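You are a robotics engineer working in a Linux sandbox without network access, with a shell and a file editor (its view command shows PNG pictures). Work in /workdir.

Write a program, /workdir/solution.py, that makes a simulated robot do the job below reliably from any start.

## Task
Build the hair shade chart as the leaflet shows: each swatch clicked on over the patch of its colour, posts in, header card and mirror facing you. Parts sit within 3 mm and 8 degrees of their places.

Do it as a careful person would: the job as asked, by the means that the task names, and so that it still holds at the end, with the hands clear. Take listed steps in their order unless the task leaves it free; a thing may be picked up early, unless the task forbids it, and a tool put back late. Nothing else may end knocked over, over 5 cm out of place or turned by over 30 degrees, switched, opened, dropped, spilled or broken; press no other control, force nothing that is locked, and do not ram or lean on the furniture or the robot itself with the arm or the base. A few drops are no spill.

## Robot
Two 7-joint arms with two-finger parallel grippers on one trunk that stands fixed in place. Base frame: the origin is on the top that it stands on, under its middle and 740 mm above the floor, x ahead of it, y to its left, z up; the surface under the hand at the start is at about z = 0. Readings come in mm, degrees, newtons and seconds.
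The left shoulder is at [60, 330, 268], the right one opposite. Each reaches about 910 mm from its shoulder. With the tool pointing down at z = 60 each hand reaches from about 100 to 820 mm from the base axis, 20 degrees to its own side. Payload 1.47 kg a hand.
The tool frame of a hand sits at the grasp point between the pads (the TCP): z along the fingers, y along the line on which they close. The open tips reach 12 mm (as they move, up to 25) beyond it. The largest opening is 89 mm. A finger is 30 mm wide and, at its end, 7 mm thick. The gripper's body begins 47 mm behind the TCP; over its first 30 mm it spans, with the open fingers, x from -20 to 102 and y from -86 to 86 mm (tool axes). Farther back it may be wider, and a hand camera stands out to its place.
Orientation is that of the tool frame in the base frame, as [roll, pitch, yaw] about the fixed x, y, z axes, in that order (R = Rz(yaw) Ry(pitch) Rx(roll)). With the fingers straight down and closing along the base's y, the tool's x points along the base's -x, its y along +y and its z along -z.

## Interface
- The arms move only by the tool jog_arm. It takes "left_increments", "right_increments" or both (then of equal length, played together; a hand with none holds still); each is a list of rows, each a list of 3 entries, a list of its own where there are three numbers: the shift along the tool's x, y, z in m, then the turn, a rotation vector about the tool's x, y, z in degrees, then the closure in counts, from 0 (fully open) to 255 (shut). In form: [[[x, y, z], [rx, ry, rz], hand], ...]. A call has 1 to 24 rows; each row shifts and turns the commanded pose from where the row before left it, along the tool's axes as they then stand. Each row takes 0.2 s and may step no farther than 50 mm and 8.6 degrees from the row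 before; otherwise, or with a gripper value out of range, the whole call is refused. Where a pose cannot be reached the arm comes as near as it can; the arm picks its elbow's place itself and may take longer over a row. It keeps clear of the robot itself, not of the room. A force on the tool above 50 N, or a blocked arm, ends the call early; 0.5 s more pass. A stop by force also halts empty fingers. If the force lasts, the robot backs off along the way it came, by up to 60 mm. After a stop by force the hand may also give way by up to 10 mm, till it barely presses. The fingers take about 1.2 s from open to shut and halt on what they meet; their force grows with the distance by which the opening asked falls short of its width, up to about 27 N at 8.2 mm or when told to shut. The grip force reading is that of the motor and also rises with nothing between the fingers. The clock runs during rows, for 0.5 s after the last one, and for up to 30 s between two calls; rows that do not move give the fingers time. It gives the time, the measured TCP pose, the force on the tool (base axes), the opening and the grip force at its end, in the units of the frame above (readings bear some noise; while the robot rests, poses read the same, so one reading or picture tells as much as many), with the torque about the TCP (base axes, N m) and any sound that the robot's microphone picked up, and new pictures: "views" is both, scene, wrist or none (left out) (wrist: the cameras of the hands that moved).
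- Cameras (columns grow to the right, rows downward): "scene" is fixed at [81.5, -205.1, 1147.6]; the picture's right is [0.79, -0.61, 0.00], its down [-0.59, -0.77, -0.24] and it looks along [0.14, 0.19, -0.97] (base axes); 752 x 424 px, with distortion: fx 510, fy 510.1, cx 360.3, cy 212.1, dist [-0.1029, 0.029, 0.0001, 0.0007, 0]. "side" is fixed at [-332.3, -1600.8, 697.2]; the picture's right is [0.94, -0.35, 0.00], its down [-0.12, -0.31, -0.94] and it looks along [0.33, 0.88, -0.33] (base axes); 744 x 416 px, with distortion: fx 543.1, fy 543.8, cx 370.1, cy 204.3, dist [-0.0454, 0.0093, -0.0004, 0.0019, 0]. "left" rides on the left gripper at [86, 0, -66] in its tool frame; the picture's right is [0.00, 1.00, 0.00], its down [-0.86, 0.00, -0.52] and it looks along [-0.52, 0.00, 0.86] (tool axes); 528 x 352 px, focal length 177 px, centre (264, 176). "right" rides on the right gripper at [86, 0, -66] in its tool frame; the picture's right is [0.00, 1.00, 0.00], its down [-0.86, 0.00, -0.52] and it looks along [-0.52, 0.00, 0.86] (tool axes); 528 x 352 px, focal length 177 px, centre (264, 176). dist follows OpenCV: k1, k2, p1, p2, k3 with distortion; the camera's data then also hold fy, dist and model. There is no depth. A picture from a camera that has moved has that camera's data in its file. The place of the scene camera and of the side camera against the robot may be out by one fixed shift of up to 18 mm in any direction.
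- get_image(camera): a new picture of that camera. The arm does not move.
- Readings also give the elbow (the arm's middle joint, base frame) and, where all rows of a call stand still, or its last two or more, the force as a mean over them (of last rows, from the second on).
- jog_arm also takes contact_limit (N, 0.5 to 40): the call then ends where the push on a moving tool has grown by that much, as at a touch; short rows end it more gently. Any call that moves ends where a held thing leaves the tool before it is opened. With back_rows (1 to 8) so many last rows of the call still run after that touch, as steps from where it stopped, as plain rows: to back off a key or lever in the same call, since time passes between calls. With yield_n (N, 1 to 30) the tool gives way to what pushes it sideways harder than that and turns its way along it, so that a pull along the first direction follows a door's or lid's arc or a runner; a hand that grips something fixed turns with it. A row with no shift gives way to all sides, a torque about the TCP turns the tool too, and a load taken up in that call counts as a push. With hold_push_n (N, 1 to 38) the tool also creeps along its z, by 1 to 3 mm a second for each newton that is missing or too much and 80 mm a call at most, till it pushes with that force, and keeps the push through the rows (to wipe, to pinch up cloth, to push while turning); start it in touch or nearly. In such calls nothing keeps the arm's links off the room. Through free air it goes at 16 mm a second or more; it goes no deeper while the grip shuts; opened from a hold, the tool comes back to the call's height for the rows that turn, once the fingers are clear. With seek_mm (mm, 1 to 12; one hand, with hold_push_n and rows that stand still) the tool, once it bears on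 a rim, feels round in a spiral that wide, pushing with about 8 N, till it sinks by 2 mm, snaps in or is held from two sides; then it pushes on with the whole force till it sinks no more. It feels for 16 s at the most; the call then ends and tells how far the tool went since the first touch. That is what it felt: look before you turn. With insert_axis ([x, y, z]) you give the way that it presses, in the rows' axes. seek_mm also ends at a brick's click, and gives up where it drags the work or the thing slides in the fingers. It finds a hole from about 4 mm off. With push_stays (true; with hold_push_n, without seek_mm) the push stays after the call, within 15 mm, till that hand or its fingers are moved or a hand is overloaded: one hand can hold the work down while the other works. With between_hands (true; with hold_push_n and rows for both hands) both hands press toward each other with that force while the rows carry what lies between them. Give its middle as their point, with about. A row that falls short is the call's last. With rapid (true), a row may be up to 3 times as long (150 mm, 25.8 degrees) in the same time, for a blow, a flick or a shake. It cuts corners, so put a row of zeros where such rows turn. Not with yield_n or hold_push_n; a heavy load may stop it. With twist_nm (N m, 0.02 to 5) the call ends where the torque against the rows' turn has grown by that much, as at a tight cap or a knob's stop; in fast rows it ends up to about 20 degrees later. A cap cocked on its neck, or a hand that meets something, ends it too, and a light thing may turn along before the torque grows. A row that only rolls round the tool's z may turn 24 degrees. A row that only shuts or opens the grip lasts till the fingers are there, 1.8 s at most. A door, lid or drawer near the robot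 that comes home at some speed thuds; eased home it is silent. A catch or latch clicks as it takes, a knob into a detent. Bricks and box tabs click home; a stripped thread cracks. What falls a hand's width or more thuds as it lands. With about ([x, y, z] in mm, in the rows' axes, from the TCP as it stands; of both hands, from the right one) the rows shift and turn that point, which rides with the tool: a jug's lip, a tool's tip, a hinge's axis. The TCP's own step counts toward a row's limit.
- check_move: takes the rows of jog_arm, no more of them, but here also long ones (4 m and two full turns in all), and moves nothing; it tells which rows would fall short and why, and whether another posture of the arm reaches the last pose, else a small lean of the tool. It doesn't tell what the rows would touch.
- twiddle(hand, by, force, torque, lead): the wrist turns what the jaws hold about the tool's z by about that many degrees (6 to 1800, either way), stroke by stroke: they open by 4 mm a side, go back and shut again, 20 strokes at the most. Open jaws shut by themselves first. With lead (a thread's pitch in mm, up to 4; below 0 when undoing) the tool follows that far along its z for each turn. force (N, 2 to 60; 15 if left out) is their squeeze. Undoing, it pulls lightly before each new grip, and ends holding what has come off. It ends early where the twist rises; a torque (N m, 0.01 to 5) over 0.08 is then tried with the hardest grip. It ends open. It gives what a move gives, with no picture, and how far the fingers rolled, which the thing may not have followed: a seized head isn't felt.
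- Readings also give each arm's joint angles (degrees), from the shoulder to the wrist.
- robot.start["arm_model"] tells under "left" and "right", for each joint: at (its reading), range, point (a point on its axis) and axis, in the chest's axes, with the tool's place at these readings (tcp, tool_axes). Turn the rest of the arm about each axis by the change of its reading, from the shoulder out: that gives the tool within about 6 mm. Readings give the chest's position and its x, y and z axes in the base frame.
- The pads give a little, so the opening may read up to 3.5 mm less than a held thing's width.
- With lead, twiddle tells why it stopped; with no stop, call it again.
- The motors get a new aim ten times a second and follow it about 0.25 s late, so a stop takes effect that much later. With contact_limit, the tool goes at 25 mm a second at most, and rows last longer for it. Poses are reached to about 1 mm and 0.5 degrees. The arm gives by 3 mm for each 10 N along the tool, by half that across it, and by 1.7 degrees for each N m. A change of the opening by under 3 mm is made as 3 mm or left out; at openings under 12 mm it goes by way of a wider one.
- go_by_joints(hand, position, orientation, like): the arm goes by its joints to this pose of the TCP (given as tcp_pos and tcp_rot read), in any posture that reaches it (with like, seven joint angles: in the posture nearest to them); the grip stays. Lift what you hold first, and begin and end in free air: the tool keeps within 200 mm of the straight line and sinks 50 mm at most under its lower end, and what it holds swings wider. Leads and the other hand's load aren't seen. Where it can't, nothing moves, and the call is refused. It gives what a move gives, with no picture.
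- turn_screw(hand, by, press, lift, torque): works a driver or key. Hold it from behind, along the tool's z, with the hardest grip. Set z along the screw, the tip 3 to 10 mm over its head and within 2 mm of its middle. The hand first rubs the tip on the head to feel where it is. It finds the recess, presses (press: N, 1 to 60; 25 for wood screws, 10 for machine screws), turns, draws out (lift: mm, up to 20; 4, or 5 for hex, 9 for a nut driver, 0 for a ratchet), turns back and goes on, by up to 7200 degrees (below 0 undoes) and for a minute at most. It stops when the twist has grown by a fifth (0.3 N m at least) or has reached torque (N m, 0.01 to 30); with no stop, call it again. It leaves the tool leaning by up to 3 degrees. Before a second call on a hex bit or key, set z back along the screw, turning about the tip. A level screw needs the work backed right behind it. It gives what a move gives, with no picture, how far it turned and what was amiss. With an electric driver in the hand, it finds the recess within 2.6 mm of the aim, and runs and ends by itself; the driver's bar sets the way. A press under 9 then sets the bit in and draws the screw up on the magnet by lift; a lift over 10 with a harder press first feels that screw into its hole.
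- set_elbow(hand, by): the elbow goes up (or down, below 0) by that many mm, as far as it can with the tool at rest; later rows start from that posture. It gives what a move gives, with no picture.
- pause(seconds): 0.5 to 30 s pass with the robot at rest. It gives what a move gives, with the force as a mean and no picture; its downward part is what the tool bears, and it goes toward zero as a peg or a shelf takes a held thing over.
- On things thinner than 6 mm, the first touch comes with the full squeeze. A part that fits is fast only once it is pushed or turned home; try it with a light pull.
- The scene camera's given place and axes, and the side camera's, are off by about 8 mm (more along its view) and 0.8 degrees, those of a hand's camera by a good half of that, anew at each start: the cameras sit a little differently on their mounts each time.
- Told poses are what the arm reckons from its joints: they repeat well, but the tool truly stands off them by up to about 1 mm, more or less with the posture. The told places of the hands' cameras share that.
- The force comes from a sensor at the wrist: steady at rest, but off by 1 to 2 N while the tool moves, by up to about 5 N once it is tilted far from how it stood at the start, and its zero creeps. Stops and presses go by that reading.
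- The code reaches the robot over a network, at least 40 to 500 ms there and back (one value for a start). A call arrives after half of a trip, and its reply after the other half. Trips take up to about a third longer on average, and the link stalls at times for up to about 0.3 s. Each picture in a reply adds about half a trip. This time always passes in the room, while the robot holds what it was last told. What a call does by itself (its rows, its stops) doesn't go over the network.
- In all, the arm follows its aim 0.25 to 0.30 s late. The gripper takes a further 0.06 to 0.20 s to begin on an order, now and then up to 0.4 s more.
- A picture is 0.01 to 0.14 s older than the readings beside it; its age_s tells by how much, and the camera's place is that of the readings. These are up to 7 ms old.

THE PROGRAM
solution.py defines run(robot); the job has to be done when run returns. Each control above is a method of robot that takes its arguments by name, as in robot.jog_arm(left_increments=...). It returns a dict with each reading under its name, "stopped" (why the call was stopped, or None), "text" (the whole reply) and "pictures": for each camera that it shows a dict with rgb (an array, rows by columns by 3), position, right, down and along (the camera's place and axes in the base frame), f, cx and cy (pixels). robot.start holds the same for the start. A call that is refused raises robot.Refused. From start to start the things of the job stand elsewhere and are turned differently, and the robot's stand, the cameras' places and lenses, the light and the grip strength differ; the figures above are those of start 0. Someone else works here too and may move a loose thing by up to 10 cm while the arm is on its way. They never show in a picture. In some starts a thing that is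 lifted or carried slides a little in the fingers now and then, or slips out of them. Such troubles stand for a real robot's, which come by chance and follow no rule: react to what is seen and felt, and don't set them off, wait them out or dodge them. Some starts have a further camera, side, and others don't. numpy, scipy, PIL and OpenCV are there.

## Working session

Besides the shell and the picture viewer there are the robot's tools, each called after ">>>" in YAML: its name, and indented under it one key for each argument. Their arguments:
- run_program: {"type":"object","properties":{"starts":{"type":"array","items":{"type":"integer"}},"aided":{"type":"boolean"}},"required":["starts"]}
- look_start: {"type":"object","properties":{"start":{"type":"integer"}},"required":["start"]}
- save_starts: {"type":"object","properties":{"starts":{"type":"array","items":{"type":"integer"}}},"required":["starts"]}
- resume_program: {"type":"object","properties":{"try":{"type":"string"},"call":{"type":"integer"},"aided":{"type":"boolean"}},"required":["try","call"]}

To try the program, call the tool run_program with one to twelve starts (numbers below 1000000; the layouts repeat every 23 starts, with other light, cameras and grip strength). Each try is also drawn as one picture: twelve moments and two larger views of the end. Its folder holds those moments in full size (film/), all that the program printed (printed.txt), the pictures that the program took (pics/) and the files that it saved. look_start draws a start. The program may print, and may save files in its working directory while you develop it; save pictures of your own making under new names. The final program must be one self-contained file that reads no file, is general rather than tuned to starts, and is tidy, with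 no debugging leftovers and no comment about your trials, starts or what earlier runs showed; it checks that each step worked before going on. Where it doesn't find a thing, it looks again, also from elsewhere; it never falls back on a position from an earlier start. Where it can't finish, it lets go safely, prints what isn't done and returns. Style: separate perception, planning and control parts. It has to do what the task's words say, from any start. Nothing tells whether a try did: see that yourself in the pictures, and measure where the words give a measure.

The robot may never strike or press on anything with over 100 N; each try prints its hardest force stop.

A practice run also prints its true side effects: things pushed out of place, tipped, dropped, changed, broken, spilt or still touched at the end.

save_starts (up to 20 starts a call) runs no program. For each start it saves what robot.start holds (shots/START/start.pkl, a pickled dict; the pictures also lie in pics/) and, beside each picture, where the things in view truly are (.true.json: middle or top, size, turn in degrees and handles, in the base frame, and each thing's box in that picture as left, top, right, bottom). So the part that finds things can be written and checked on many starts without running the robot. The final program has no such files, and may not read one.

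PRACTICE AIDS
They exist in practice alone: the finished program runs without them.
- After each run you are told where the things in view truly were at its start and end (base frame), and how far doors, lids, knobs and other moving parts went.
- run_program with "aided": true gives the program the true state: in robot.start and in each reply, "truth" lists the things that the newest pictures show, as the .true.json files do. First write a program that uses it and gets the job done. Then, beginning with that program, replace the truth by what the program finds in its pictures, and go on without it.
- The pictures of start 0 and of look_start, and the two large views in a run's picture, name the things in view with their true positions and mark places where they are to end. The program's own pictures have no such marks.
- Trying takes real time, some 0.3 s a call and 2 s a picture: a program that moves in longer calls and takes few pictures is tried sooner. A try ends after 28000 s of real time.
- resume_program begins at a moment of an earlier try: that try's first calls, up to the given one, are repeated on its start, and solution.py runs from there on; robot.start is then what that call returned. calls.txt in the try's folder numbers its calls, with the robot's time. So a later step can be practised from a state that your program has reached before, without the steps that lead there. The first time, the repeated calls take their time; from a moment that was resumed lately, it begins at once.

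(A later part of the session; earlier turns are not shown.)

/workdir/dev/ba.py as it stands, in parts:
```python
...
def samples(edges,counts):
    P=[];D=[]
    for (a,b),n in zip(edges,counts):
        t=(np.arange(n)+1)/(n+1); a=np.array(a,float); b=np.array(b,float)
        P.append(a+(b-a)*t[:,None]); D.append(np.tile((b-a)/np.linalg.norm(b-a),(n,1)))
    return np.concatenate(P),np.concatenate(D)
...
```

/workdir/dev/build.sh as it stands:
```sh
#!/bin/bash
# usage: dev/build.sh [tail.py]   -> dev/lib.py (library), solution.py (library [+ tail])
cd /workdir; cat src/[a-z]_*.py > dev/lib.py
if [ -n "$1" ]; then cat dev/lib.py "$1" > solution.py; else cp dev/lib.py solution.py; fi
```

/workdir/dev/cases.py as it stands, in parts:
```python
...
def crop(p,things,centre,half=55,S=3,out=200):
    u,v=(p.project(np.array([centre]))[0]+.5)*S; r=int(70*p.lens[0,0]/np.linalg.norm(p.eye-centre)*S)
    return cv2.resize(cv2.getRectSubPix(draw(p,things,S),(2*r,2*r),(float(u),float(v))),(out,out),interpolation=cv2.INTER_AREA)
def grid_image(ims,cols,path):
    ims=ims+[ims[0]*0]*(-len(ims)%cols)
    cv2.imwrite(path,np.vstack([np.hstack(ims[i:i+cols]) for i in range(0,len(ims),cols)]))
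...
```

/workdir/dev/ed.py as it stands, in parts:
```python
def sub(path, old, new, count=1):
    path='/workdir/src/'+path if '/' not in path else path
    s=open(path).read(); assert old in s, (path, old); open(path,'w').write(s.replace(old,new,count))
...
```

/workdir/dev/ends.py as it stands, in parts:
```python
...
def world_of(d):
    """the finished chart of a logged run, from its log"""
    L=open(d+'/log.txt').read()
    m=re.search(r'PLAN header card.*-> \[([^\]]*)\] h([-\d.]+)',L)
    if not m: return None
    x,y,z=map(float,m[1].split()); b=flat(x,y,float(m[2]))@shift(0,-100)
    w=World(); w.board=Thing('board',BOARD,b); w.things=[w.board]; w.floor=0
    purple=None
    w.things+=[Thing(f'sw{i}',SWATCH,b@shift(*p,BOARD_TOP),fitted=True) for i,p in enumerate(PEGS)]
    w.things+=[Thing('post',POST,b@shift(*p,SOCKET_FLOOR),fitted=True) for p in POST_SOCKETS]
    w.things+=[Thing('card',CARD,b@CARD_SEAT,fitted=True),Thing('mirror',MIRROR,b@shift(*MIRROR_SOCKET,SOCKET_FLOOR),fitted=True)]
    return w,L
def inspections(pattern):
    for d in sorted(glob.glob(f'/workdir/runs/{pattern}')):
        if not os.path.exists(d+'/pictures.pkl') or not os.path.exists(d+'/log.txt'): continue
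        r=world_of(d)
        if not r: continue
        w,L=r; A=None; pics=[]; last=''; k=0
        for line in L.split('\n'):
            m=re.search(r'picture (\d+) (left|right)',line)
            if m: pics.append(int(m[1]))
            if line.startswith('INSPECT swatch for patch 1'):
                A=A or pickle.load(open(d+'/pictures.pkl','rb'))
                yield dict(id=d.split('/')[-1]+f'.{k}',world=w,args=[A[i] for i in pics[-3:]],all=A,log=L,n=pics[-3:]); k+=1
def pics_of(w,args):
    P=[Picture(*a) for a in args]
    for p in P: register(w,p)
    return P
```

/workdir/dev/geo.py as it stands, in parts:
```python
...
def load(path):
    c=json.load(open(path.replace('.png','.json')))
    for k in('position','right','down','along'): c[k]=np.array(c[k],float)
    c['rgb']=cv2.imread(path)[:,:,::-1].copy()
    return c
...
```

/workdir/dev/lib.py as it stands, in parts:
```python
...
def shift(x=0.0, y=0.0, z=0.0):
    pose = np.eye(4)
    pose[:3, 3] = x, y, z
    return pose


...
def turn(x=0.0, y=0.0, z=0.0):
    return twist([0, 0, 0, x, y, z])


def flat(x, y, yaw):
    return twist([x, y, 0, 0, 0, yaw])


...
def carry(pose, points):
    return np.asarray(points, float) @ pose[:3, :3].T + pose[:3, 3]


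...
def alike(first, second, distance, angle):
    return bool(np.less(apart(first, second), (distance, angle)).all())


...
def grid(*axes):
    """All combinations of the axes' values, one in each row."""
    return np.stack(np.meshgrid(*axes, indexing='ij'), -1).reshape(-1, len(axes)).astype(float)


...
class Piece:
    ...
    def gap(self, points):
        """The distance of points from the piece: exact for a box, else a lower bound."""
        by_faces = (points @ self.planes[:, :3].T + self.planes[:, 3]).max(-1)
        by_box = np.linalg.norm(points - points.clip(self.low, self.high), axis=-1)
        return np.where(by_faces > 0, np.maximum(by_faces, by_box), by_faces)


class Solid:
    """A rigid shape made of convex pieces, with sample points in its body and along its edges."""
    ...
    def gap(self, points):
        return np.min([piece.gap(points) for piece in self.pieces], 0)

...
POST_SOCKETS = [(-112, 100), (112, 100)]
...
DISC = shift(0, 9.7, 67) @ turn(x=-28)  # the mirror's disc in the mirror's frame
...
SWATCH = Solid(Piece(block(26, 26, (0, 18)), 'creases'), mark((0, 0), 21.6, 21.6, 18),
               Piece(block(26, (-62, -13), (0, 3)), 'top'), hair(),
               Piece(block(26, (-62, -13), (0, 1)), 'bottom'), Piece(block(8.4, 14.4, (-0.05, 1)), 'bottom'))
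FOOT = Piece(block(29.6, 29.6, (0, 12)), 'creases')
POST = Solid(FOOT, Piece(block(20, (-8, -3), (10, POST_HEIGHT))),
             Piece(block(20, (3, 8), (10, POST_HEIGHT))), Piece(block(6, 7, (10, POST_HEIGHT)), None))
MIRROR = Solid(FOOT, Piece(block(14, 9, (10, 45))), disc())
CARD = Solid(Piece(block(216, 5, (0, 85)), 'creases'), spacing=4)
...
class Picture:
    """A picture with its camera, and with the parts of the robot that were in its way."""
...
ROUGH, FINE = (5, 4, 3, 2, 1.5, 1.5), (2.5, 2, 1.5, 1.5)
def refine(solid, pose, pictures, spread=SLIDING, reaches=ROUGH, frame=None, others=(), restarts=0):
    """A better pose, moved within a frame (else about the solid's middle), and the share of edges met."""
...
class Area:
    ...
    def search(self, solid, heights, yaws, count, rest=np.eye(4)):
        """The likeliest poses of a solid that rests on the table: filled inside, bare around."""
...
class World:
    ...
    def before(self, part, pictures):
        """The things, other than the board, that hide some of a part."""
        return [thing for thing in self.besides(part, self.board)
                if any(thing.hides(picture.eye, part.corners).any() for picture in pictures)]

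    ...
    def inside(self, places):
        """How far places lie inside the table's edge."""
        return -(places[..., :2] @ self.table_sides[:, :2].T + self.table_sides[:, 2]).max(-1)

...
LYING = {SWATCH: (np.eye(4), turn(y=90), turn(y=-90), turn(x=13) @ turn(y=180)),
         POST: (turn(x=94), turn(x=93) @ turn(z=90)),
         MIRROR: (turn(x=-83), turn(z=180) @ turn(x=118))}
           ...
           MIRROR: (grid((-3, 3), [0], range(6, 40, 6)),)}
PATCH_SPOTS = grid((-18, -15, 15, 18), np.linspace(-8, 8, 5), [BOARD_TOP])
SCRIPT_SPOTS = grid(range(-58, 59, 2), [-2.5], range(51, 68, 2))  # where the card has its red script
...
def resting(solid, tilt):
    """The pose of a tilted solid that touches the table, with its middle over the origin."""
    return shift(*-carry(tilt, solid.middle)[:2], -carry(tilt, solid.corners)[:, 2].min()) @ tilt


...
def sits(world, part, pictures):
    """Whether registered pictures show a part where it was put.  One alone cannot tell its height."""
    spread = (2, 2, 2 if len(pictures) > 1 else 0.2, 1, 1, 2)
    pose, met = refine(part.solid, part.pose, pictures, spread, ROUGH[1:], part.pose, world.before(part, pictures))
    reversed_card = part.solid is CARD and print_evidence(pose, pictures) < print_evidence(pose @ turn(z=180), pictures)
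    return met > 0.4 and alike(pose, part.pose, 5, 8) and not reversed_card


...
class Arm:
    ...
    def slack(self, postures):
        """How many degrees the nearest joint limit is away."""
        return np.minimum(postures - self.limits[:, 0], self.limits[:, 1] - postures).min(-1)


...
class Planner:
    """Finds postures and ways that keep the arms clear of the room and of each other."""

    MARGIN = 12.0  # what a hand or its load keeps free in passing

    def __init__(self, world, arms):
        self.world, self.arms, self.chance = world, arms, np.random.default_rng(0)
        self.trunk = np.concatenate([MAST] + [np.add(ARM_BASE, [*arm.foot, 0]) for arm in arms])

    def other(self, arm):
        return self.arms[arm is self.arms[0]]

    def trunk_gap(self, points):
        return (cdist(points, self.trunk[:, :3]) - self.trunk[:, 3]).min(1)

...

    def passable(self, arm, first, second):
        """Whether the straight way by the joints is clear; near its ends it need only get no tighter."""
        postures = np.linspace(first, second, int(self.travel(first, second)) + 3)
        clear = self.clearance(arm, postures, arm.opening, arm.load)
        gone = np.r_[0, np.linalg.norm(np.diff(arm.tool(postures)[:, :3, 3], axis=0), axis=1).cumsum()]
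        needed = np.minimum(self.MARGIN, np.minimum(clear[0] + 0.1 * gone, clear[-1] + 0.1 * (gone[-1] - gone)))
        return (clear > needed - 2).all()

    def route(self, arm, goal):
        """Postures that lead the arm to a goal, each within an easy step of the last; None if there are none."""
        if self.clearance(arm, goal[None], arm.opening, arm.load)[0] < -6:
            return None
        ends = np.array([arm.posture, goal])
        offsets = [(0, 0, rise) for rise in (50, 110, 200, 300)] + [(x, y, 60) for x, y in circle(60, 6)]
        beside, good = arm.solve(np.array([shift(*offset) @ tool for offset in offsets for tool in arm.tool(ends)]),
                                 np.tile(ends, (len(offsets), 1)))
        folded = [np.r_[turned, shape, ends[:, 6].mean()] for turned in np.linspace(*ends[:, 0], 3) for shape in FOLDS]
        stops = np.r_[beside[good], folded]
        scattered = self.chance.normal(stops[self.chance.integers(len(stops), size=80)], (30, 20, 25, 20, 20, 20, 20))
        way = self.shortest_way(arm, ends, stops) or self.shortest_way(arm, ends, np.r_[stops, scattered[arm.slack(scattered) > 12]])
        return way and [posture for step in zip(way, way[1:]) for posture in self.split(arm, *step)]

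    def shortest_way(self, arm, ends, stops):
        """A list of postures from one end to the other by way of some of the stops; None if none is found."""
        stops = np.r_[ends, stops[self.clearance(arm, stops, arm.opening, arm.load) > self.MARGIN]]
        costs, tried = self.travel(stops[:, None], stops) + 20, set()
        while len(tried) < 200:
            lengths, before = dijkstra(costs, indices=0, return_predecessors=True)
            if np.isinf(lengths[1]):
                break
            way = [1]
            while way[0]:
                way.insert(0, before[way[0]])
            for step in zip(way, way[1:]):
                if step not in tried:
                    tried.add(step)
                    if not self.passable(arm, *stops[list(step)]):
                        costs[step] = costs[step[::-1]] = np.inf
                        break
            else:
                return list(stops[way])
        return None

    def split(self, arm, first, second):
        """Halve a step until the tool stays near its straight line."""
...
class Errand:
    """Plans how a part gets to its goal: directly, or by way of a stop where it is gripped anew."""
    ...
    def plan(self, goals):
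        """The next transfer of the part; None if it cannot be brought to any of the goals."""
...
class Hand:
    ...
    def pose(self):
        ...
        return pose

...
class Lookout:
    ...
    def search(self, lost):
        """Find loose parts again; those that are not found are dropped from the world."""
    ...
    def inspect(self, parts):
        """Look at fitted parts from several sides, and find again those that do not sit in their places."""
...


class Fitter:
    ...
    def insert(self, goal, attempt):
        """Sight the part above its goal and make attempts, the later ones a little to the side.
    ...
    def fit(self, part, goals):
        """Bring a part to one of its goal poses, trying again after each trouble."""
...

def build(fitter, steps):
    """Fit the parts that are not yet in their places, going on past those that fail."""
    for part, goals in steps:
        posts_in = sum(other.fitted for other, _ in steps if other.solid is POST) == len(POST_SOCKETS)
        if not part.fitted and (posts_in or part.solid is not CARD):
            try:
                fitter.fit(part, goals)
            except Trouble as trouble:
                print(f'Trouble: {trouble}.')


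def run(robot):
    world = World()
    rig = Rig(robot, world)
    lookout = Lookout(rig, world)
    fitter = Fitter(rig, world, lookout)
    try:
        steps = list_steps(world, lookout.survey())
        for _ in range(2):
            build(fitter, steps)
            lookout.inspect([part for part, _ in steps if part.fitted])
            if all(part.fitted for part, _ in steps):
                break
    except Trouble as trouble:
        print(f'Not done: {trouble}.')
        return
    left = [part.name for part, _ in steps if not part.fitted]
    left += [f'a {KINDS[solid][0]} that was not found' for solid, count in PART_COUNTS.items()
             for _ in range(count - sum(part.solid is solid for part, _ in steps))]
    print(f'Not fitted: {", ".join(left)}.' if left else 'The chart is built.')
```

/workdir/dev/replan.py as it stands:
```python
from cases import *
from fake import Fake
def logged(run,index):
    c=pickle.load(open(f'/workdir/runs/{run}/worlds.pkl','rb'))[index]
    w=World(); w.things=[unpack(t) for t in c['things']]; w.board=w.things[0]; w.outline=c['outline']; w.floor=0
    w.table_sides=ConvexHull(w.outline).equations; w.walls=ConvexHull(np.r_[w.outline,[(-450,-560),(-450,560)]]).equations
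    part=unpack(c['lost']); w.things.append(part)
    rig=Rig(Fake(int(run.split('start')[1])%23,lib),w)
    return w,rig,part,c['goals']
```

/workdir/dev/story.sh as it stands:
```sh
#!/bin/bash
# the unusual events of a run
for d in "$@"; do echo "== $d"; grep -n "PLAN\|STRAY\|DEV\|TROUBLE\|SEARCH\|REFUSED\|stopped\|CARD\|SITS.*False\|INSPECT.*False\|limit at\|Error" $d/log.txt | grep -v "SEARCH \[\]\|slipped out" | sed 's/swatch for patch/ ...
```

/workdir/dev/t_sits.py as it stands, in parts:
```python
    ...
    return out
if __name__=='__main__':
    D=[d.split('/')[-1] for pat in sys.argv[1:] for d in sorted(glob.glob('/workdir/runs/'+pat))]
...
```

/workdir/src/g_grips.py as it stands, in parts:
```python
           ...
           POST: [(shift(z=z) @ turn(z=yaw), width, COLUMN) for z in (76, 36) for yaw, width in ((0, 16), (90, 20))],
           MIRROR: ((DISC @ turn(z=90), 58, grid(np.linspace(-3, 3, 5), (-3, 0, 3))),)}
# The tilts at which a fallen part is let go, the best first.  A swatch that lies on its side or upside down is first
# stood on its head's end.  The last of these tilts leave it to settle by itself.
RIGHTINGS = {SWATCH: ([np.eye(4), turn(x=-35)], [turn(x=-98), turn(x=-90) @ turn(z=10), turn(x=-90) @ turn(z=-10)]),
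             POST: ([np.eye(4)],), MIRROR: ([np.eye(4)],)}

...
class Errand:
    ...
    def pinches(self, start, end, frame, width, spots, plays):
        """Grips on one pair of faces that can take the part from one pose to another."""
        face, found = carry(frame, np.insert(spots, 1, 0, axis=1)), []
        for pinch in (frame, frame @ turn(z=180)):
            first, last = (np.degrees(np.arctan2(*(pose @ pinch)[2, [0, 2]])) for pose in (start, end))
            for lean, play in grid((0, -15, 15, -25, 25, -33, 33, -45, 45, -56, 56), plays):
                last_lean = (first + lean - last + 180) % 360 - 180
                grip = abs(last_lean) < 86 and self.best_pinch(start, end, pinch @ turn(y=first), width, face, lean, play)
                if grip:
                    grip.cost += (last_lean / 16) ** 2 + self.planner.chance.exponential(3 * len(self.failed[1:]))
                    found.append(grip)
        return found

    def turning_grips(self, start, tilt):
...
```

```bash
cd /workdir && cat > dev/t_sits1.py <<'E'
from ends import *
from multiprocessing import Pool
TOP={s:Solid(*[p for p in s.pieces if p is not FOOT]) for s in (POST,MIRROR)}
def one(d):
    cv2.setNumThreads(1); d='/workdir/runs/'+d
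    r=os.path.exists(d+'/pictures.pkl') and os.path.exists(d+'/log.txt') and world_of(d)
    if not r: return ''
    w,L=r; A=pickle.load(open(d+'/pictures.pkl','rb')); allt=w.things; line=d.split('/')[-1]; sw=[]
    for l in L.split('\n'):
        m=re.search(r'picture (\d+) (left|right)',l)
        if m: n=int(m[1])
        m=re.search(r'^PLAN .*-> \[([^\]]*)\] h([-\d.]+)',l)
        if m: goal=np.array(list(map(float,m[1].split())))
        if l.startswith('SITS'):
            k=min(range(1,13),key=lambda k:np.linalg.norm(allt[k].pose[:3,3]-goal)); t=allt[k]; w.things=allt[:k+1]
            P=pics_of(w,[A[n]])
            f=lambda S:refine(S,t.pose,P,(2,2,.2,1,1,2),ROUGH[1:],t.pose,w.before(t,P))
            if t.solid is SWATCH: sw.append(f(SWATCH)[1])
            else: line+=f' | {t.name[:2]} {f(t.solid)[1]:.2f} {f(TOP[t.solid])[1]:.2f} {l[-5:]}'
    return line+f' | sw {np.sort(sw)[:2]}'
if __name__=='__main__':
    D=[d.split('/')[-1] for pat in sys.argv[1:] for d in sorted(glob.glob('/workdir/runs/'+pat))]
    with Pool(2) as pool:
        for r in pool.imap(one,D):
            if r: print(r.replace(' True',''),flush=True)
E
timeout 550 python3 dev/t_sits1.py '033_*' '032_*' '029_*' '028_*'
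```

```text
033_start100 | po 0.74 0.77  | po 0.84 0.85  | sw [0.88 0.91]
033_start101 | po 0.88 0.94  | po 0.71 0.94  | mi 0.70 0.92  | sw [0.75 0.77]
033_start102 | po 0.83 0.94  | po 0.74 0.87  | mi 0.62 0.80  | sw [0.85 0.86]
033_start103 | po 0.85 0.91  | po 0.75 0.95  | mi 0.65 0.85  | sw [0.89 0.93]
033_start104 | po 0.88 0.89  | po 0.83 0.92  | sw [0.77 0.79]
033_start105 | po 0.86 0.83  | po 0.78 0.86  | mi 0.76 0.68  | sw [0.89 0.91]
033_start106 | po 0.71 0.83  | po 0.79 0.95  | mi 0.55 0.68  | sw [0.78 0.81]
033_start107 | po 0.83 0.96  | po 0.82 0.96  | mi 0.64 0.78  | sw [0.87 0.87]
033_start108 | po 0.85 0.85  | po 0.85 0.81  | mi 0.80 0.78  | sw [0.87 0.89]
033_start109 | po 0.86 0.95  | po 0.89 0.85  | mi 0.75 0.68  | sw [0.92 0.93]
033_start110 | po 0.83 0.75  | po 0.85 0.91  | mi 0.70 0.88  | sw [0.84 0.86]
033_start111 | po 0.70 0.93  | po 0.86 0.84  | mi 0.70 0.75  | sw [0.72 0.78]
032_start117 | po 0.77 0.92  | po 0.78 0.91  | mi 0.59 0.58  | sw [0.85 0.9 ]
032_start120 | po 0.57 0.87  | po 0.75 0.76  | mi 0.53 0.58  | sw [0.62 0.67]
032_start128 | po 0.58 0.62  | po 0.80 0.90  | mi 0.61 0.56  | sw [0.69 0.8 ]
032_start132 | po 0.80 0.81  | po 0.82 0.89  | mi 0.49 0.63  | sw [0.65 0.69]
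032_start133 | po 0.94 0.93  | po 0.89 0.93  | mi 0.64 0.93  | sw [0.89 0.89]
032_start134 | po 0.66 0.89  | po 0.80 0.80  | mi 0.71 0.79  | sw [0.84 0.87]
029_start11 | po 0.85 0.96  | po 0.78 0.94  | mi 0.90 0.80  | sw [0.89 0.9 ]
029_start112 | po 0.80 0.96  | po 0.84 0.90  | mi 0.86 0.80  | sw [0.83 0.89]
029_start113 | po 0.78 0.93  | po 0.82 0.93  | mi 0.78 0.73  | sw [0.86 0.9 ]
029_start114 | po 0.75 0.72  | po 0.97 0.95  | mi 0.59 0.66  | sw [0.85 0.86]
029_start115 | po 0.82 0.98  | po 0.68 0.89  | mi 0.65 0.77  | sw [0.87 0.91]
029_start116 | po 0.77 0.81  | po 0.86 0.87  | mi 0.64 0.75  | sw [0.92 0.95]
029_start117 | po 0.64 0.89  | po 0.90 0.87  | mi 0.71 0.77  | sw [0.86 0.9 ]
029_start118 | po 0.76 0.75  | po 0.90 0.93  | mi 0.78 0.87  | sw [0.77 0.78]
029_start119 | po 0.81 0.94  | po 0.79 0.90  | mi 0.72 0.82  | sw [0.9  0.93]
029_start17 | po 0.54 0.74  | po 0.83 0.75  | mi 0.67 0.69  | sw [0.79 0.84]
029_start20 | po 0.74 0.93  | po 0.84 0.84  | mi 0.49 0.61  | sw [0.65 0.65]
029_start9 | po 0.84 0.97  | po 0.85 0.93  | mi 0.73 0.77  | sw [0.85 0.9 ]
028_start104 | po 0.90 0.83  | po 0.75 0.90  | mi 0.60 0.70  | sw [0.77 0.86]
028_start106 | po 0.80 0.90  | po 0.84 0.82  | mi 0.64 0.68  | sw [0.71 0.78]
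028_start108 | po 0.85 0.79  | po 0.72 0.87  | mi 0.77 0.70  | sw [0.8  0.83]
028_start11 | po 0.86 0.95  | po 0.80 0.96  | mi 0.62 0.74  | sw [0.89 0.93]
028_start17 | po 0.73 0.78  | po 0.84 0.75  | mi 0.64 0.66  | sw [0.85 0.86]
028_start20 | po 0.72 0.75  | po 0.93 0.77  | mi 0.54 0.66  | sw [0.6  0.68]
```

```bash
cd /workdir && cp -r src dev/src_bak5 && cat dev/ed.py && cat > /tmp/e.py <<'E'
import sys; sys.path.insert(0,'dev')
from ed import *
sub('src/f_planner.py','''    MARGIN = 12.0  # what a hand or its load keeps free in passing
''','''    MARGIN, AMPLE = 12.0, 24.0  # what a hand or its load keeps free in passing: at the least, and where it can
''')
sub('src/f_planner.py','def passable(self, arm, first, second):','def passable(self, arm, first, second, margin):')
sub('src/f_planner.py','needed = np.minimum(self.MARGIN, np.minimum(','needed = np.minimum(margin, np.minimum(')
sub('src/f_planner.py','''        way = self.shortest_way(arm, ends, stops) or self.shortest_way(arm, ends, np.r_[stops, scattered[arm.slack(scattered) > 12]])
''','''        way = (self.shortest_way(arm, ends, stops, self.AMPLE) or self.shortest_way(arm, ends, stops, self.MARGIN)
               or self.shortest_way(arm, ends, np.r_[stops, scattered[arm.slack(scattered) > 12]], self.MARGIN))
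''')
sub('src/f_planner.py','def shortest_way(self, arm, ends, stops):','def shortest_way(self, arm, ends, stops, margin):')
sub('src/f_planner.py','arm.opening, arm.load) > self.MARGIN]]','arm.opening, arm.load) > margin]]')
sub('src/f_planner.py','self.passable(arm, *stops[list(step)]):','self.passable(arm, *stops[list(step)], margin):')
sub('src/d_xfind.py','''PATCH_SPOTS =''','''# What shows of a part that is in its place, and the share of those edges that has to be met.
SEATED = {SWATCH: (SWATCH, 0.45), POST: (Solid(*POST.pieces[1:]), 0.47), MIRROR: (Solid(*MIRROR.pieces[1:]), 0.45),
          CARD: (CARD, 0.77)}
PATCH_SPOTS =''')
sub('src/d_xfind.py','''    spread = (2, 2, 2 if len(pictures) > 1 else 0.2, 1, 1, 2)
    pose, met = refine(part.solid, part.pose,''','''    (showing, needed), spread = SEATED[part.solid], (2, 2, 2 if len(pictures) > 1 else 0.2, 1, 1, 2)
    pose, met = refine(showing, part.pose,''')
sub('src/d_xfind.py','return met > 0.4 and alike(pose','return met > needed and alike(pose')
sub('src/j_job.py','''def build(fitter, steps):
    """Fit the parts that are not yet in their places, going on past those that fail."""
    for part, goals in steps:
        posts_in = sum(other.fitted for other, _ in steps if other.solid is POST) == len(POST_SOCKETS)
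        if not part.fitted and (posts_in or part.solid is not CARD):
            try:
                fitter.fit(part, goals)
            except Trouble as trouble:
                print(f'Trouble: {trouble}.')
''','''def build(fitter, steps):
    """Fit the parts that are not yet in their places, going on past those that fail; look them over, and mend once."""
    parts = [part for part, _ in steps]
    for _ in range(2):
        for part, goals in steps:
            posts_in = sum(other.fitted for other in parts if other.solid is POST) == len(POST_SOCKETS)
            if not part.fitted and (posts_in or part.solid is not CARD):
                try:
                    fitter.fit(part, goals)
                except Trouble as trouble:
                    print(f'Trouble: {trouble}.')
        fitter.lookout.inspect([part for part in parts if part.fitted])
        if all(part.fitted for part in parts):
            return
''')
sub('src/j_job.py','''        for _ in range(2):
            build(fitter, steps)
            lookout.inspect([part for part, _ in steps if part.fitted])
            if all(part.fitted for part, _ in steps):
                break
''','''        for stage in ((SWATCH,), (SWATCH, POST), (SWATCH, POST, CARD, MIRROR)):
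            build(fitter, [(part, goals) for part, goals in steps if part.solid in stage])
''')
E
python3 /tmp/e.py && grep -n "passable\|shortest_way" src/*.py dev/*.py | grep -v "lib.py\|bak"
```

```text
def sub(path, old, new, count=1):
    path='/workdir/src/'+path if '/' not in path else path
    s=open(path).read(); assert old in s, (path, old); open(path,'w').write(s.replace(old,new,count))
def between(path, first, last, new):
    """replace from the text first up to (not including) the text last"""
    path='/workdir/src/'+path if '/' not in path else path
    s=open(path).read(); i=s.index(first); j=len(s) if last is None else s.index(last,i+1); open(path,'w').write(s[:i]+new+s[j:])
src/f_planner.py:59:    def passable(self, arm, first, second, margin):
src/f_planner.py:78:        way = (self.shortest_way(arm, ends, stops, self.AMPLE) or self.shortest_way(arm, ends, stops, self.MARGIN)
src/f_planner.py:79:               or self.shortest_way(arm, ends, np.r_[stops, scattered[arm.slack(scattered) > 12]], self.MARGIN))
src/f_planner.py:82:    def shortest_way(self, arm, ends, stops, margin):
src/f_planner.py:96:                    if not self.passable(arm, *stops[list(step)], margin):
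```

```bash
cd /workdir && python3 - <<'E'
import sys; sys.path.insert(0,'dev')
from ed import *
sub('src/j_job.py','''        fitter.lookout.inspect([part for part in parts if part.fitted])
''','''        if any(part.fitted for part in parts):
            fitter.lookout.inspect([part for part in parts if part.fitted])
''')
E
dev/build.sh dev/tail_log.py; W=170 dev/story.sh runs/033_start100 runs/033_start104 | grep -i "mirror\|==" ; cat > /tmp/v.py <<'E'
import sys; sys.path.insert(0,'/workdir/dev')
from replan import *
ims=[]
for run in ('033_start100','033_start104'):
    w,rig,part,goals=logged(run,-1)
    A=pickle.load(open(f'/workdir/runs/{run}/pictures.pkl','rb'))
    L=open(f'/workdir/runs/{run}/log.txt').read().split('\n')
    k=max(i for i,l in enumerate(L) if l.startswith('STRAY mirror')); N=[int(m[1]) for l in L[:k] for m in [re.search(r'picture (\d+) (left|right)',l)] if m][-6:]
    print(part.pose.round(2))
    for n in N[1:]: ims.append(crop(Picture(*A[n]),[(MIRROR,part.pose)],carry(part.pose,MIRROR.middle),out=300))
grid_image(ims,5,'/tmp/s.png')
E
sed -i 's/r=int(70\*p.lens/r=int(half*1.3*p.lens/' dev/cases.py; sed -i 's/,out=300))/,half=90,out=300))/' /tmp/v.py; python3 /tmp/v.py
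```

```text
== runs/033_start100
519:DEV DROP mirror 0.89 20 [278.8   3.5  58.4] h-101.7 t0.1
525:SEARCH ['mirror']
536:STRAY mirror [358.6  -0.5  16.5] h47.6 t21.0 [0.06, -0.35, 0.93] 0.45 TRUE-EST [30.2  9.7 -4.5] 0.4
546:STRAY mirror [343.1  11.   11.5] h33.4 t8.3 [-0.1, 0.1, 0.99] 0.44 TRUE-EST [24.2  7.8 -4.5] 14.6
575:STRAY mirror [341.8  -5.9  30.4] h-34.7 t57.9 [-0.19, -0.83, 0.53] 0.66 TRUE-EST [ 1.8 -4.8  3.1] 82.7
585:STRAY mirror [339.8  -4.2  31. ] h-42.8 t59.3 [-0.02, -0.86, 0.51] 0.74 TRUE-EST [ 1.5 -5.2  3.7] -89.2
586:PLAN mirror [339.8  -4.2  31. ] h-42.8 t59.3 left grip 58 lean 15 74 TAIL c44.9 -> [ 401.1 -146.6    0. ] h-42.8 t0.0
598:TROUBLE the fingers did not close on the mirror
603:SEARCH ['mirror']
614:STRAY mirror [352.8 -11.6  31.2] h-24.7 t58.8 [-0.01, -0.86, 0.52] 0.74 TRUE-EST [ 3.  -4.4  3.2] -89.3
624:STRAY mirror [352.7 -12.3  30.8] h-22.1 t61.8 [0.0, -0.88, 0.47] 0.72 TRUE-EST [ 4.8 -5.5  5.9] 88.1
625:PLAN mirror [352.7 -12.3  30.8] h-22.1 t61.8 right grip 58 lean 56 34 TAIL c79.0 -> [ 423.3 -186.1   14.7] h22.9 t83.0
637:TROUBLE the fingers did not close on the mirror
642:SEARCH ['mirror']
656:STRAY mirror [364.1 -15.2  31.1] h-9.8 t60.3 [-0.01, -0.87, 0.49] 0.78 TRUE-EST [ 4.4 -3.7  4.4] 89.8
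666:STRAY mirror [364.4 -15.3  31.2] h-9.3 t60.2 [0.0, -0.87, 0.5] 0.78 TRUE-EST [ 4.6 -3.7  4.3] 89.3
667:PLAN mirror [364.4 -15.3  31.2] h-9.3 t60.2 right grip 0 lean 0 0 DRAG c1.1 -> [334.4 -15.3  31.2] h-9.3 t60.2
676:TROUBLE the fingers met something on their way to the mirror
680:SEARCH ['mirror']
693:STRAY mirror [362.2 -15.5  30.8] h-11.3 t60.5 [-0.01, -0.87, 0.49] 0.75 TRUE-EST [ 3.9 -4.2  4.8] -89.7
705:STRAY mirror [362.5 -15.7  31. ] h-10.5 t61.1 [-0.0, -0.88, 0.48] 0.76 TRUE-EST [ 4.5 -4.4  5. ] 89.5
706:PLAN mirror [362.5 -15.7  31. ] h-10.5 t61.1 right grip 0 lean 0 0 DRAG c1.1 -> [334.8  -4.2  31. ] h-10.5 t61.1
715:TROUBLE the fingers met something on their way to the mirror
719:SEARCH ['mirror']
732:STRAY mirror [361.5 -16.4  30.9] h-11.4 t60.4 [0.0, -0.87, 0.49] 0.76 TRUE-EST [ 4.9 -4.4  4.7] 89.4
744:STRAY mirror [361.4 -16.4  31. ] h-11.6 t60.3 [-0.0, -0.87, 0.5] 0.77 TRUE-EST [ 4.7 -4.3  4.5] 89.6
745:PLAN mirror [361.4 -16.4  31. ] h-11.6 t60.3 right grip 0 lean 0 0 DRAG c1.1 -> [361.4 -46.4  31. ] h-11.6 t60.3
754:TROUBLE the fingers met something on their way to the mirror
758:SEARCH ['mirror']
771:STRAY mirror [360.9 -16.4  30.7] h-12.1 t60.6 [-0.01, -0.87, 0.49] 0.79 TRUE-EST [ 4.8 -4.2  5. ] -89.9
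782:STRAY mirror [361.2 -16.4  30.9] h-11.8 t59.8 [0.0, -0.86, 0.5] 0.78 TRUE-EST [ 5.  -4.1  4.1] 89.8
783:PLAN mirror [361.2 -16.4  30.9] h-11.8 t59.8 right grip 0 lean 0 0 DRAG c1.1 -> [355.4 -30.2  30.9] h-11.8 t59.8
797:SEARCH ['mirror']
810:STRAY mirror [399.  -26.7  36.3] h169.7 t84.2 [0.23, 0.97, 0.1] 0.83 TRUE-EST [ -2.6   0.7 -10.4] -0.7
820:STRAY mirror [398.9 -26.7  36.9] h169.3 t84.4 [0.23, 0.97, 0.1] 0.81 TRUE-EST [ -2.8   0.8 -10.9] -0.3
821:PLAN mirror [398.9 -26.7  36.9] h169.3 t84.4 NONE
822:TROUBLE no hand can bring the mirror to its place
858:PLAN mirror [398.9 -26.7  36.9] h169.3 t84.4 NONE
859:TROUBLE no hand can bring the mirror to its place
== runs/033_start104
915:DEV DROP mirror 0.81 12 [273.4   6.1  66.9] h-47.7 t0.2
921:SEARCH ['mirror']
934:STRAY mirror [207.9 -80.5  26.9] h-74.4 t62.1 [-0.01, 0.88, -0.47] 0.77 TRUE-EST [-0.3 -0.9  0.2] 0.4
944:STRAY mirror [207.8 -80.6  27.1] h-74.3 t62.0 [-0.01, 0.88, -0.47] 0.84 TRUE-EST [-0.3 -0.6  0.1] 0.3
945:PLAN mirror [207.8 -80.6  27.1] h-74.3 t62.0 NONE
946:TROUBLE no hand can bring the mirror to its place
981:PLAN mirror [207.8 -80.6  27.1] h-74.3 t62.0 NONE
982:TROUBLE no hand can bring the mirror to its place
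[[ -0.96   0.21   0.21 398.92]
 [  0.18  -0.14   0.97 -26.75]
 [  0.23   0.97   0.1   36.91]
 [  0.     0.     0.     1.  ]]
[[  0.27  -0.45  -0.85 207.82]
 [ -0.96  -0.13  -0.24 -80.59]
 [ -0.01   0.88  -0.47  27.06]
 [  0.     0.     0.     1.  ]]
```

View /tmp/s.png

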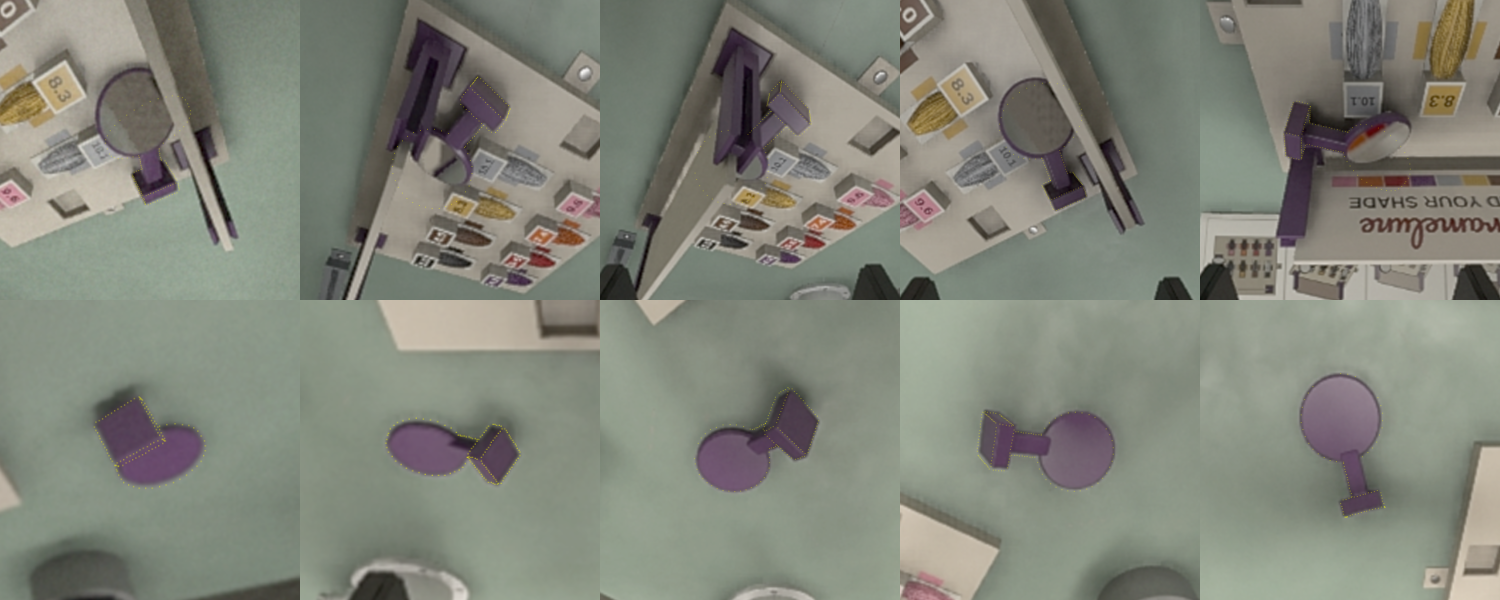

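```bash
cd /workdir && cat > dev/t_mirror.py <<'E'
from replan import *
from multiprocessing import Pool
def up(T):
    v=T[2,:3]; return f'{v.round(1)}@{T[2,3]:.0f}'
def play(w,rig,part,goals):
    out=[]; t=time.time(); done=False
    for leg in range(5):
        tr=Errand(rig.planner,part).plan(goals)
        if tr is None: out.append('NONE'); break
        done=any(tr.goal is g for g in goals)
        l=[np.degrees(np.arccos(-(p@tr.grip.tool)[2,2])) for p in (part.pose,tr.goal)]
        out.append(f'{tr.arm.side[0]}{tr.cost:.0f}(w{tr.grip.width:.0f} l{l[0]:.0f}/{l[1]:.0f})')
        part.pose=tr.goal
        if done: break
    return done,' > '.join(out)+f' {time.time()-t:.0f}s'
def one(k):
    cv2.setNumThreads(1)
    run=RUNS[k%len(RUNS)]
    n=len(pickle.load(open(f'/workdir/runs/{run}/worlds.pkl','rb')))
    for i in range(n-1,-1,-1):
        w,rig,part,goals=logged(run,i)
        if part.solid is MIRROR: break
    else: return None
    if k>=len(RUNS):
        rng=np.random.default_rng(k)
        for _ in range(999):
            xy=w.board.pose[:2,3]+rng.uniform(-330,330,2); part.pose=flat(*xy,rng.uniform(0,360))@resting(MIRROR,LYING[MIRROR][k%3>0])
            P=carry(part.pose,MIRROR.samples[:,:3])
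            if w.gap(P,[part],False).min()>2 and rig.planner.trunk_gap(P).min()>5 and w.inside(P).min()>20: break
    s=f'{k} {run} {carry(part.pose,MIRROR.middle)[:2].round()} {up(part.pose)} '
    r=play(w,rig,part,goals); return r[0],s+r[1]
RUNS=[d.split('/')[-2] for d in sorted(glob.glob('/workdir/runs/033_*/worlds.pkl'))]
if __name__=='__main__':
    n=m=0
    with Pool(2) as pool:
        for r in pool.imap(one,range(int(sys.argv[1]),int(sys.argv[2]))):
            if r: n+=r[0]; m+=1; print(r[1],flush=True)
    print(n,'of',m)
E
timeout 570 python3 dev/t_mirror.py 0 48
```

```text
0 033_start100 [410.  18.] [0.2 1.  0.1]@37 NONE 24s
1 033_start101 [289.  30.] [-0.  0.  1.]@18 l1(w58 l0/0) > l1(w58 l0/0) 1s
2 033_start102 [ 494. -217.] [ 0.  -1.   0.1]@15 r18(w58 l33/50) > r1(w58 l0/0) 4s
3 033_start103 [434. -25.] [-0.  -1.   0.1]@15 l30(w58 l25/58) > r1(w58 l0/0) 6s
4 033_start104 [165. -92.] [-0.   0.9 -0.5]@27 NONE 16s
5 033_start105 [ 434. -163.] [-0.  -1.   0.1]@16 l19(w58 l33/50) > r1(w58 l0/0) 5s
6 033_start106 [ 419. -229.] [-0.  -1.   0.1]@15 r18(w58 l33/50) > r1(w58 l0/0) 2s
7 033_start107 [ 189. -144.] [-0.  -1.   0.1]@15 l28(w58 l1/83) > r1(w58 l0/0) 3s
8 033_start108 [ 265. -249.] [-0.  -1.   0.1]@16 l33(w58 l15/69) > r5(w58 l15/15) 8s
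9 033_start109 [ 155. -153.] [ 0.  -1.   0.1]@16 l19(w58 l33/51) > l1(w58 l0/0) 3s
10 033_start110 [ 284. -212.] [-0.  -1.   0.1]@15 l21(w58 l15/69) > l1(w58 l0/0) 5s
11 033_start111 [ 414. -238.] [ 0.  -1.   0.1]@16 r23(w58 l15/68) > r1(w58 l0/0) 5s
12 033_start100 [173. 385.] [ 0.  -1.   0.1]@15 l17(w0 l40/40) > r2(w58 l0/0) > r19(w58 l25/58) > l6(w58 l15/15) 29s
13 033_start101 [527. 375.] [ 0.   0.9 -0.5]@26 NONE 15s
14 033_start102 [510. 183.] [ 0.   0.9 -0.5]@26 NONE 15s
15 033_start103 [374. 482.] [ 0.  -1.   0.1]@15 l18(w58 l33/50) > l1(w58 l0/0) 4s
16 033_start104 [487. -91.] [ 0.   0.9 -0.5]@26 NONE 17s
17 033_start105 [250. -98.] [ 0.   0.9 -0.5]@26 NONE 17s
18 033_start106 [606. 346.] [ 0.  -1.   0.1]@15 l19(w58 l33/50) > l1(w58 l0/0) 2s
19 033_start107 [285. 371.] [ 0.   0.9 -0.5]@26 NONE 14s
20 033_start108 [ 206. -292.] [ 0.   0.9 -0.5]@26 NONE 11s
21 033_start109 [66. 76.] [ 0.  -1.   0.1]@15 r18(w58 l25/58) > r2(w58 l0/0) 5s
22 033_start110 [ 249. -108.] [ 0.   0.9 -0.5]@26 NONE 19s
23 033_start111 [82. 91.] [ 0.   0.9 -0.5]@26 NONE 21s
24 033_start100 [ 630. -220.] [ 0.  -1.   0.1]@15 r12(w0 l40/40) > r23(w58 l15/68) > r1(w58 l0/0) 11s
25 033_start101 [  63. -189.] [ 0.   0.9 -0.5]@26 NONE 15s
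26 033_start102 [ 425. -178.] [ 0.   0.9 -0.5]@26 NONE 16s
27 033_start103 [221. 475.] [ 0.  -1.   0.1]@15 l18(w58 l33/50) > l1(w58 l0/0) 2s
28 033_start104 [ -21. -156.] [ 0.   0.9 -0.5]@26 NONE 14s
29 033_start105 [40. 94.] [ 0.   0.9 -0.5]@26 r18(w0 l40/40) > NONE 22s
30 033_start106 [162.  43.] [ 0.  -1.   0.1]@15 r18(w58 l33/50) > r1(w58 l0/0) 5s
31 033_start107 [ 603. -195.] [ 0.   0.9 -0.5]@26 NONE 14s
32 033_start108 [113.  37.] [ 0.   0.9 -0.5]@26 NONE 27s
33 033_start109 [  82. -114.] [ 0.  -1.   0.1]@15 l1(w58 l0/0) > r23(w58 l15/68) > r1(w58 l0/0) 9s
34 033_start110 [589. 355.] [ 0.   0.9 -0.5]@26 NONE 17s
35 033_start111 [306. 259.] [ 0.   0.9 -0.5]@26 NONE 22s
36 033_start100 [127.  23.] [ 0.  -1.   0.1]@15 r20(w58 l15/68) > r3(w58 l15/15) 5s
37 033_start101 [ 118. -104.] [ 0.   0.9 -0.5]@26 NONE 21s
38 033_start102 [ 327. -200.] [ 0.   0.9 -0.5]@26 NONE 14s
39 033_start103 [107.  11.] [ 0.  -1.   0.1]@15 r18(w58 l33/50) > r1(w58 l0/0) 4s
40 033_start104 [ 440. -116.] [ 0.   0.9 -0.5]@26 NONE 14s
41 033_start105 [637. 267.] [ 0.   0.9 -0.5]@26 NONE 16s
42 033_start106 [ 467. -178.] [ 0.  -1.   0.1]@15 r18(w58 l33/50) > r1(w58 l0/0) 2s
43 033_start107 [ 438. -211.] [ 0.   0.9 -0.5]@26 NONE 11s
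44 033_start108 [  88. -170.] [ 0.   0.9 -0.5]@26 NONE 21s
45 033_start109 [317. 195.] [ 0.  -1.   0.1]@15 l18(w58 l33/50) > l1(w58 l0/0) 5s
46 033_start110 [ 457. -202.] [ 0.   0.9 -0.5]@26 NONE 17s
47 033_start111 [497. 157.] [ 0.   0.9 -0.5]@26 NONE 15s
22 of 48
```

```bash
cd /workdir && python3 - <<'E'
import sys; sys.path.insert(0,'dev')
from ed import *
sub('src/g_grips.py','''           MIRROR: ((DISC @ turn(z=90), 58, grid(np.linspace(-3, 3, 5), (-3, 0, 3))),)}
''','''           MIRROR: ((DISC @ turn(z=90), 58, grid(np.linspace(-3, 3, 5), (-3, 0, 3))),
                    (shift(z=6) @ turn(z=90), 29.6, grid(np.linspace(-14, 14, 9), (-5, 0, 5))),
                    (shift(z=25) @ turn(z=90), 14, grid((-4, 0, 4), np.linspace(-10, 10, 5))))}
OVERHANGS = {MIRROR: 58}  # the width that the fingers have to rise past when they leave a part
''')
sub('src/g_grips.py','''                    found.append(grip)
        return found
''','''                    grip.release = max(grip.release, OVERHANGS.get(self.part.solid, 0) + 8)
                    found.append(grip)
        return found
''')
E
dev/build.sh dev/tail_log.py; timeout 570 python3 dev/t_mirror.py 0 48
```

```text
0 033_start100 [410.  18.] [0.2 1.  0.1]@37 r27(w0 l0/0) > NONE 97s
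1 033_start101 [289.  30.] [-0.  0.  1.]@18 l1(w58 l0/0) > l1(w58 l0/0) 3s
2 033_start102 [ 494. -217.] [ 0.  -1.   0.1]@15 r18(w58 l33/50) > r1(w58 l0/0) 5s
3 033_start103 [434. -25.] [-0.  -1.   0.1]@15 l30(w58 l25/58) > r1(w58 l0/0) 5s
4 033_start104 [165. -92.] [-0.   0.9 -0.5]@27 NONE 33s
5 033_start105 [ 434. -163.] [-0.  -1.   0.1]@16 l19(w58 l33/50) > r1(w58 l0/0) 5s
6 033_start106 [ 419. -229.] [-0.  -1.   0.1]@15 r18(w58 l33/50) > r1(w58 l0/0) 2s
7 033_start107 [ 189. -144.] [-0.  -1.   0.1]@15 l28(w58 l1/83) > r1(w58 l0/0) 3s
8 033_start108 [ 265. -249.] [-0.  -1.   0.1]@16 l33(w58 l15/69) > r5(w58 l15/15) 8s
9 033_start109 [ 155. -153.] [ 0.  -1.   0.1]@16 l19(w58 l33/51) > l1(w58 l0/0) 3s
10 033_start110 [ 284. -212.] [-0.  -1.   0.1]@15 l21(w58 l15/69) > l1(w58 l0/0) 5s
11 033_start111 [ 414. -238.] [ 0.  -1.   0.1]@16 r23(w58 l15/68) > r1(w58 l0/0) 5s
12 033_start100 [173. 385.] [ 0.  -1.   0.1]@15 l22(w30 l25/25) > r19(w58 l25/58) > l6(w58 l15/15) 22s
13 033_start101 [527. 375.] [ 0.   0.9 -0.5]@26 NONE 30s
14 033_start102 [510. 183.] [ 0.   0.9 -0.5]@26 NONE 38s
15 033_start103 [374. 482.] [ 0.  -1.   0.1]@15 l18(w58 l33/50) > l1(w58 l0/0) 4s
16 033_start104 [487. -91.] [ 0.   0.9 -0.5]@26 NONE 28s
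17 033_start105 [250. -98.] [ 0.   0.9 -0.5]@26 NONE 35s
18 033_start106 [606. 346.] [ 0.  -1.   0.1]@15 l19(w58 l33/50) > l1(w58 l0/0) 3s
19 033_start107 [285. 371.] [ 0.   0.9 -0.5]@26 NONE 24s
20 033_start108 [ 206. -292.] [ 0.   0.9 -0.5]@26 NONE 20s
21 033_start109 [66. 76.] [ 0.  -1.   0.1]@15 r18(w58 l25/58) > r2(w58 l0/0) 4s
22 033_start110 [ 249. -108.] [ 0.   0.9 -0.5]@26 NONE 34s
23 033_start111 [82. 91.] [ 0.   0.9 -0.5]@26 NONE 34s
24 033_start100 [ 630. -220.] [ 0.  -1.   0.1]@15 r20(w30 l15/15) > l19(w58 l33/50) > r1(w58 l0/0) 16s
25 033_start101 [  63. -189.] [ 0.   0.9 -0.5]@26 NONE 30s
26 033_start102 [ 425. -178.] [ 0.   0.9 -0.5]@26 NONE 34s
27 033_start103 [221. 475.] [ 0.  -1.   0.1]@15 l18(w58 l33/50) > l1(w58 l0/0) 2s
28 033_start104 [ -21. -156.] [ 0.   0.9 -0.5]@26 NONE 28s
29 033_start105 [40. 94.] [ 0.   0.9 -0.5]@26 NONE 37s
30 033_start106 [162.  43.] [ 0.  -1.   0.1]@15 r18(w58 l33/50) > r1(w58 l0/0) 5s
31 033_start107 [ 603. -195.] [ 0.   0.9 -0.5]@26 NONE 34s
32 033_start108 [113.  37.] [ 0.   0.9 -0.5]@26 NONE 44s
33 033_start109 [  82. -114.] [ 0.  -1.   0.1]@15 l1(w58 l0/0) > r23(w58 l15/68) > r1(w58 l0/0) 16s
34 033_start110 [589. 355.] [ 0.   0.9 -0.5]@26 NONE 30s
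35 033_start111 [306. 259.] [ 0.   0.9 -0.5]@26 NONE 35s
36 033_start100 [127.  23.] [ 0.  -1.   0.1]@15 r20(w58 l15/68) > r3(w58 l15/15) 5s
37 033_start101 [ 118. -104.] [ 0.   0.9 -0.5]@26 NONE 32s
38 033_start102 [ 327. -200.] [ 0.   0.9 -0.5]@26 NONE 30s
39 033_start103 [107.  11.] [ 0.  -1.   0.1]@15 r18(w58 l33/50) > r1(w58 l0/0) 4s
40 033_start104 [ 440. -116.] [ 0.   0.9 -0.5]@26 NONE 25s
41 033_start105 [637. 267.] [ 0.   0.9 -0.5]@26 NONE 30s
42 033_start106 [ 467. -178.] [ 0.  -1.   0.1]@15 r18(w58 l33/50) > r1(w58 l0/0) 3s
43 033_start107 [ 438. -211.] [ 0.   0.9 -0.5]@26 NONE 25s
44 033_start108 [  88. -170.] [ 0.   0.9 -0.5]@26 NONE 36s
45 033_start109 [317. 195.] [ 0.  -1.   0.1]@15 l18(w58 l33/50) > l1(w58 l0/0) 5s
46 033_start110 [ 457. -202.] [ 0.   0.9 -0.5]@26 NONE 27s
47 033_start111 [497. 157.] [ 0.   0.9 -0.5]@26 NONE 35s
22 of 48
```

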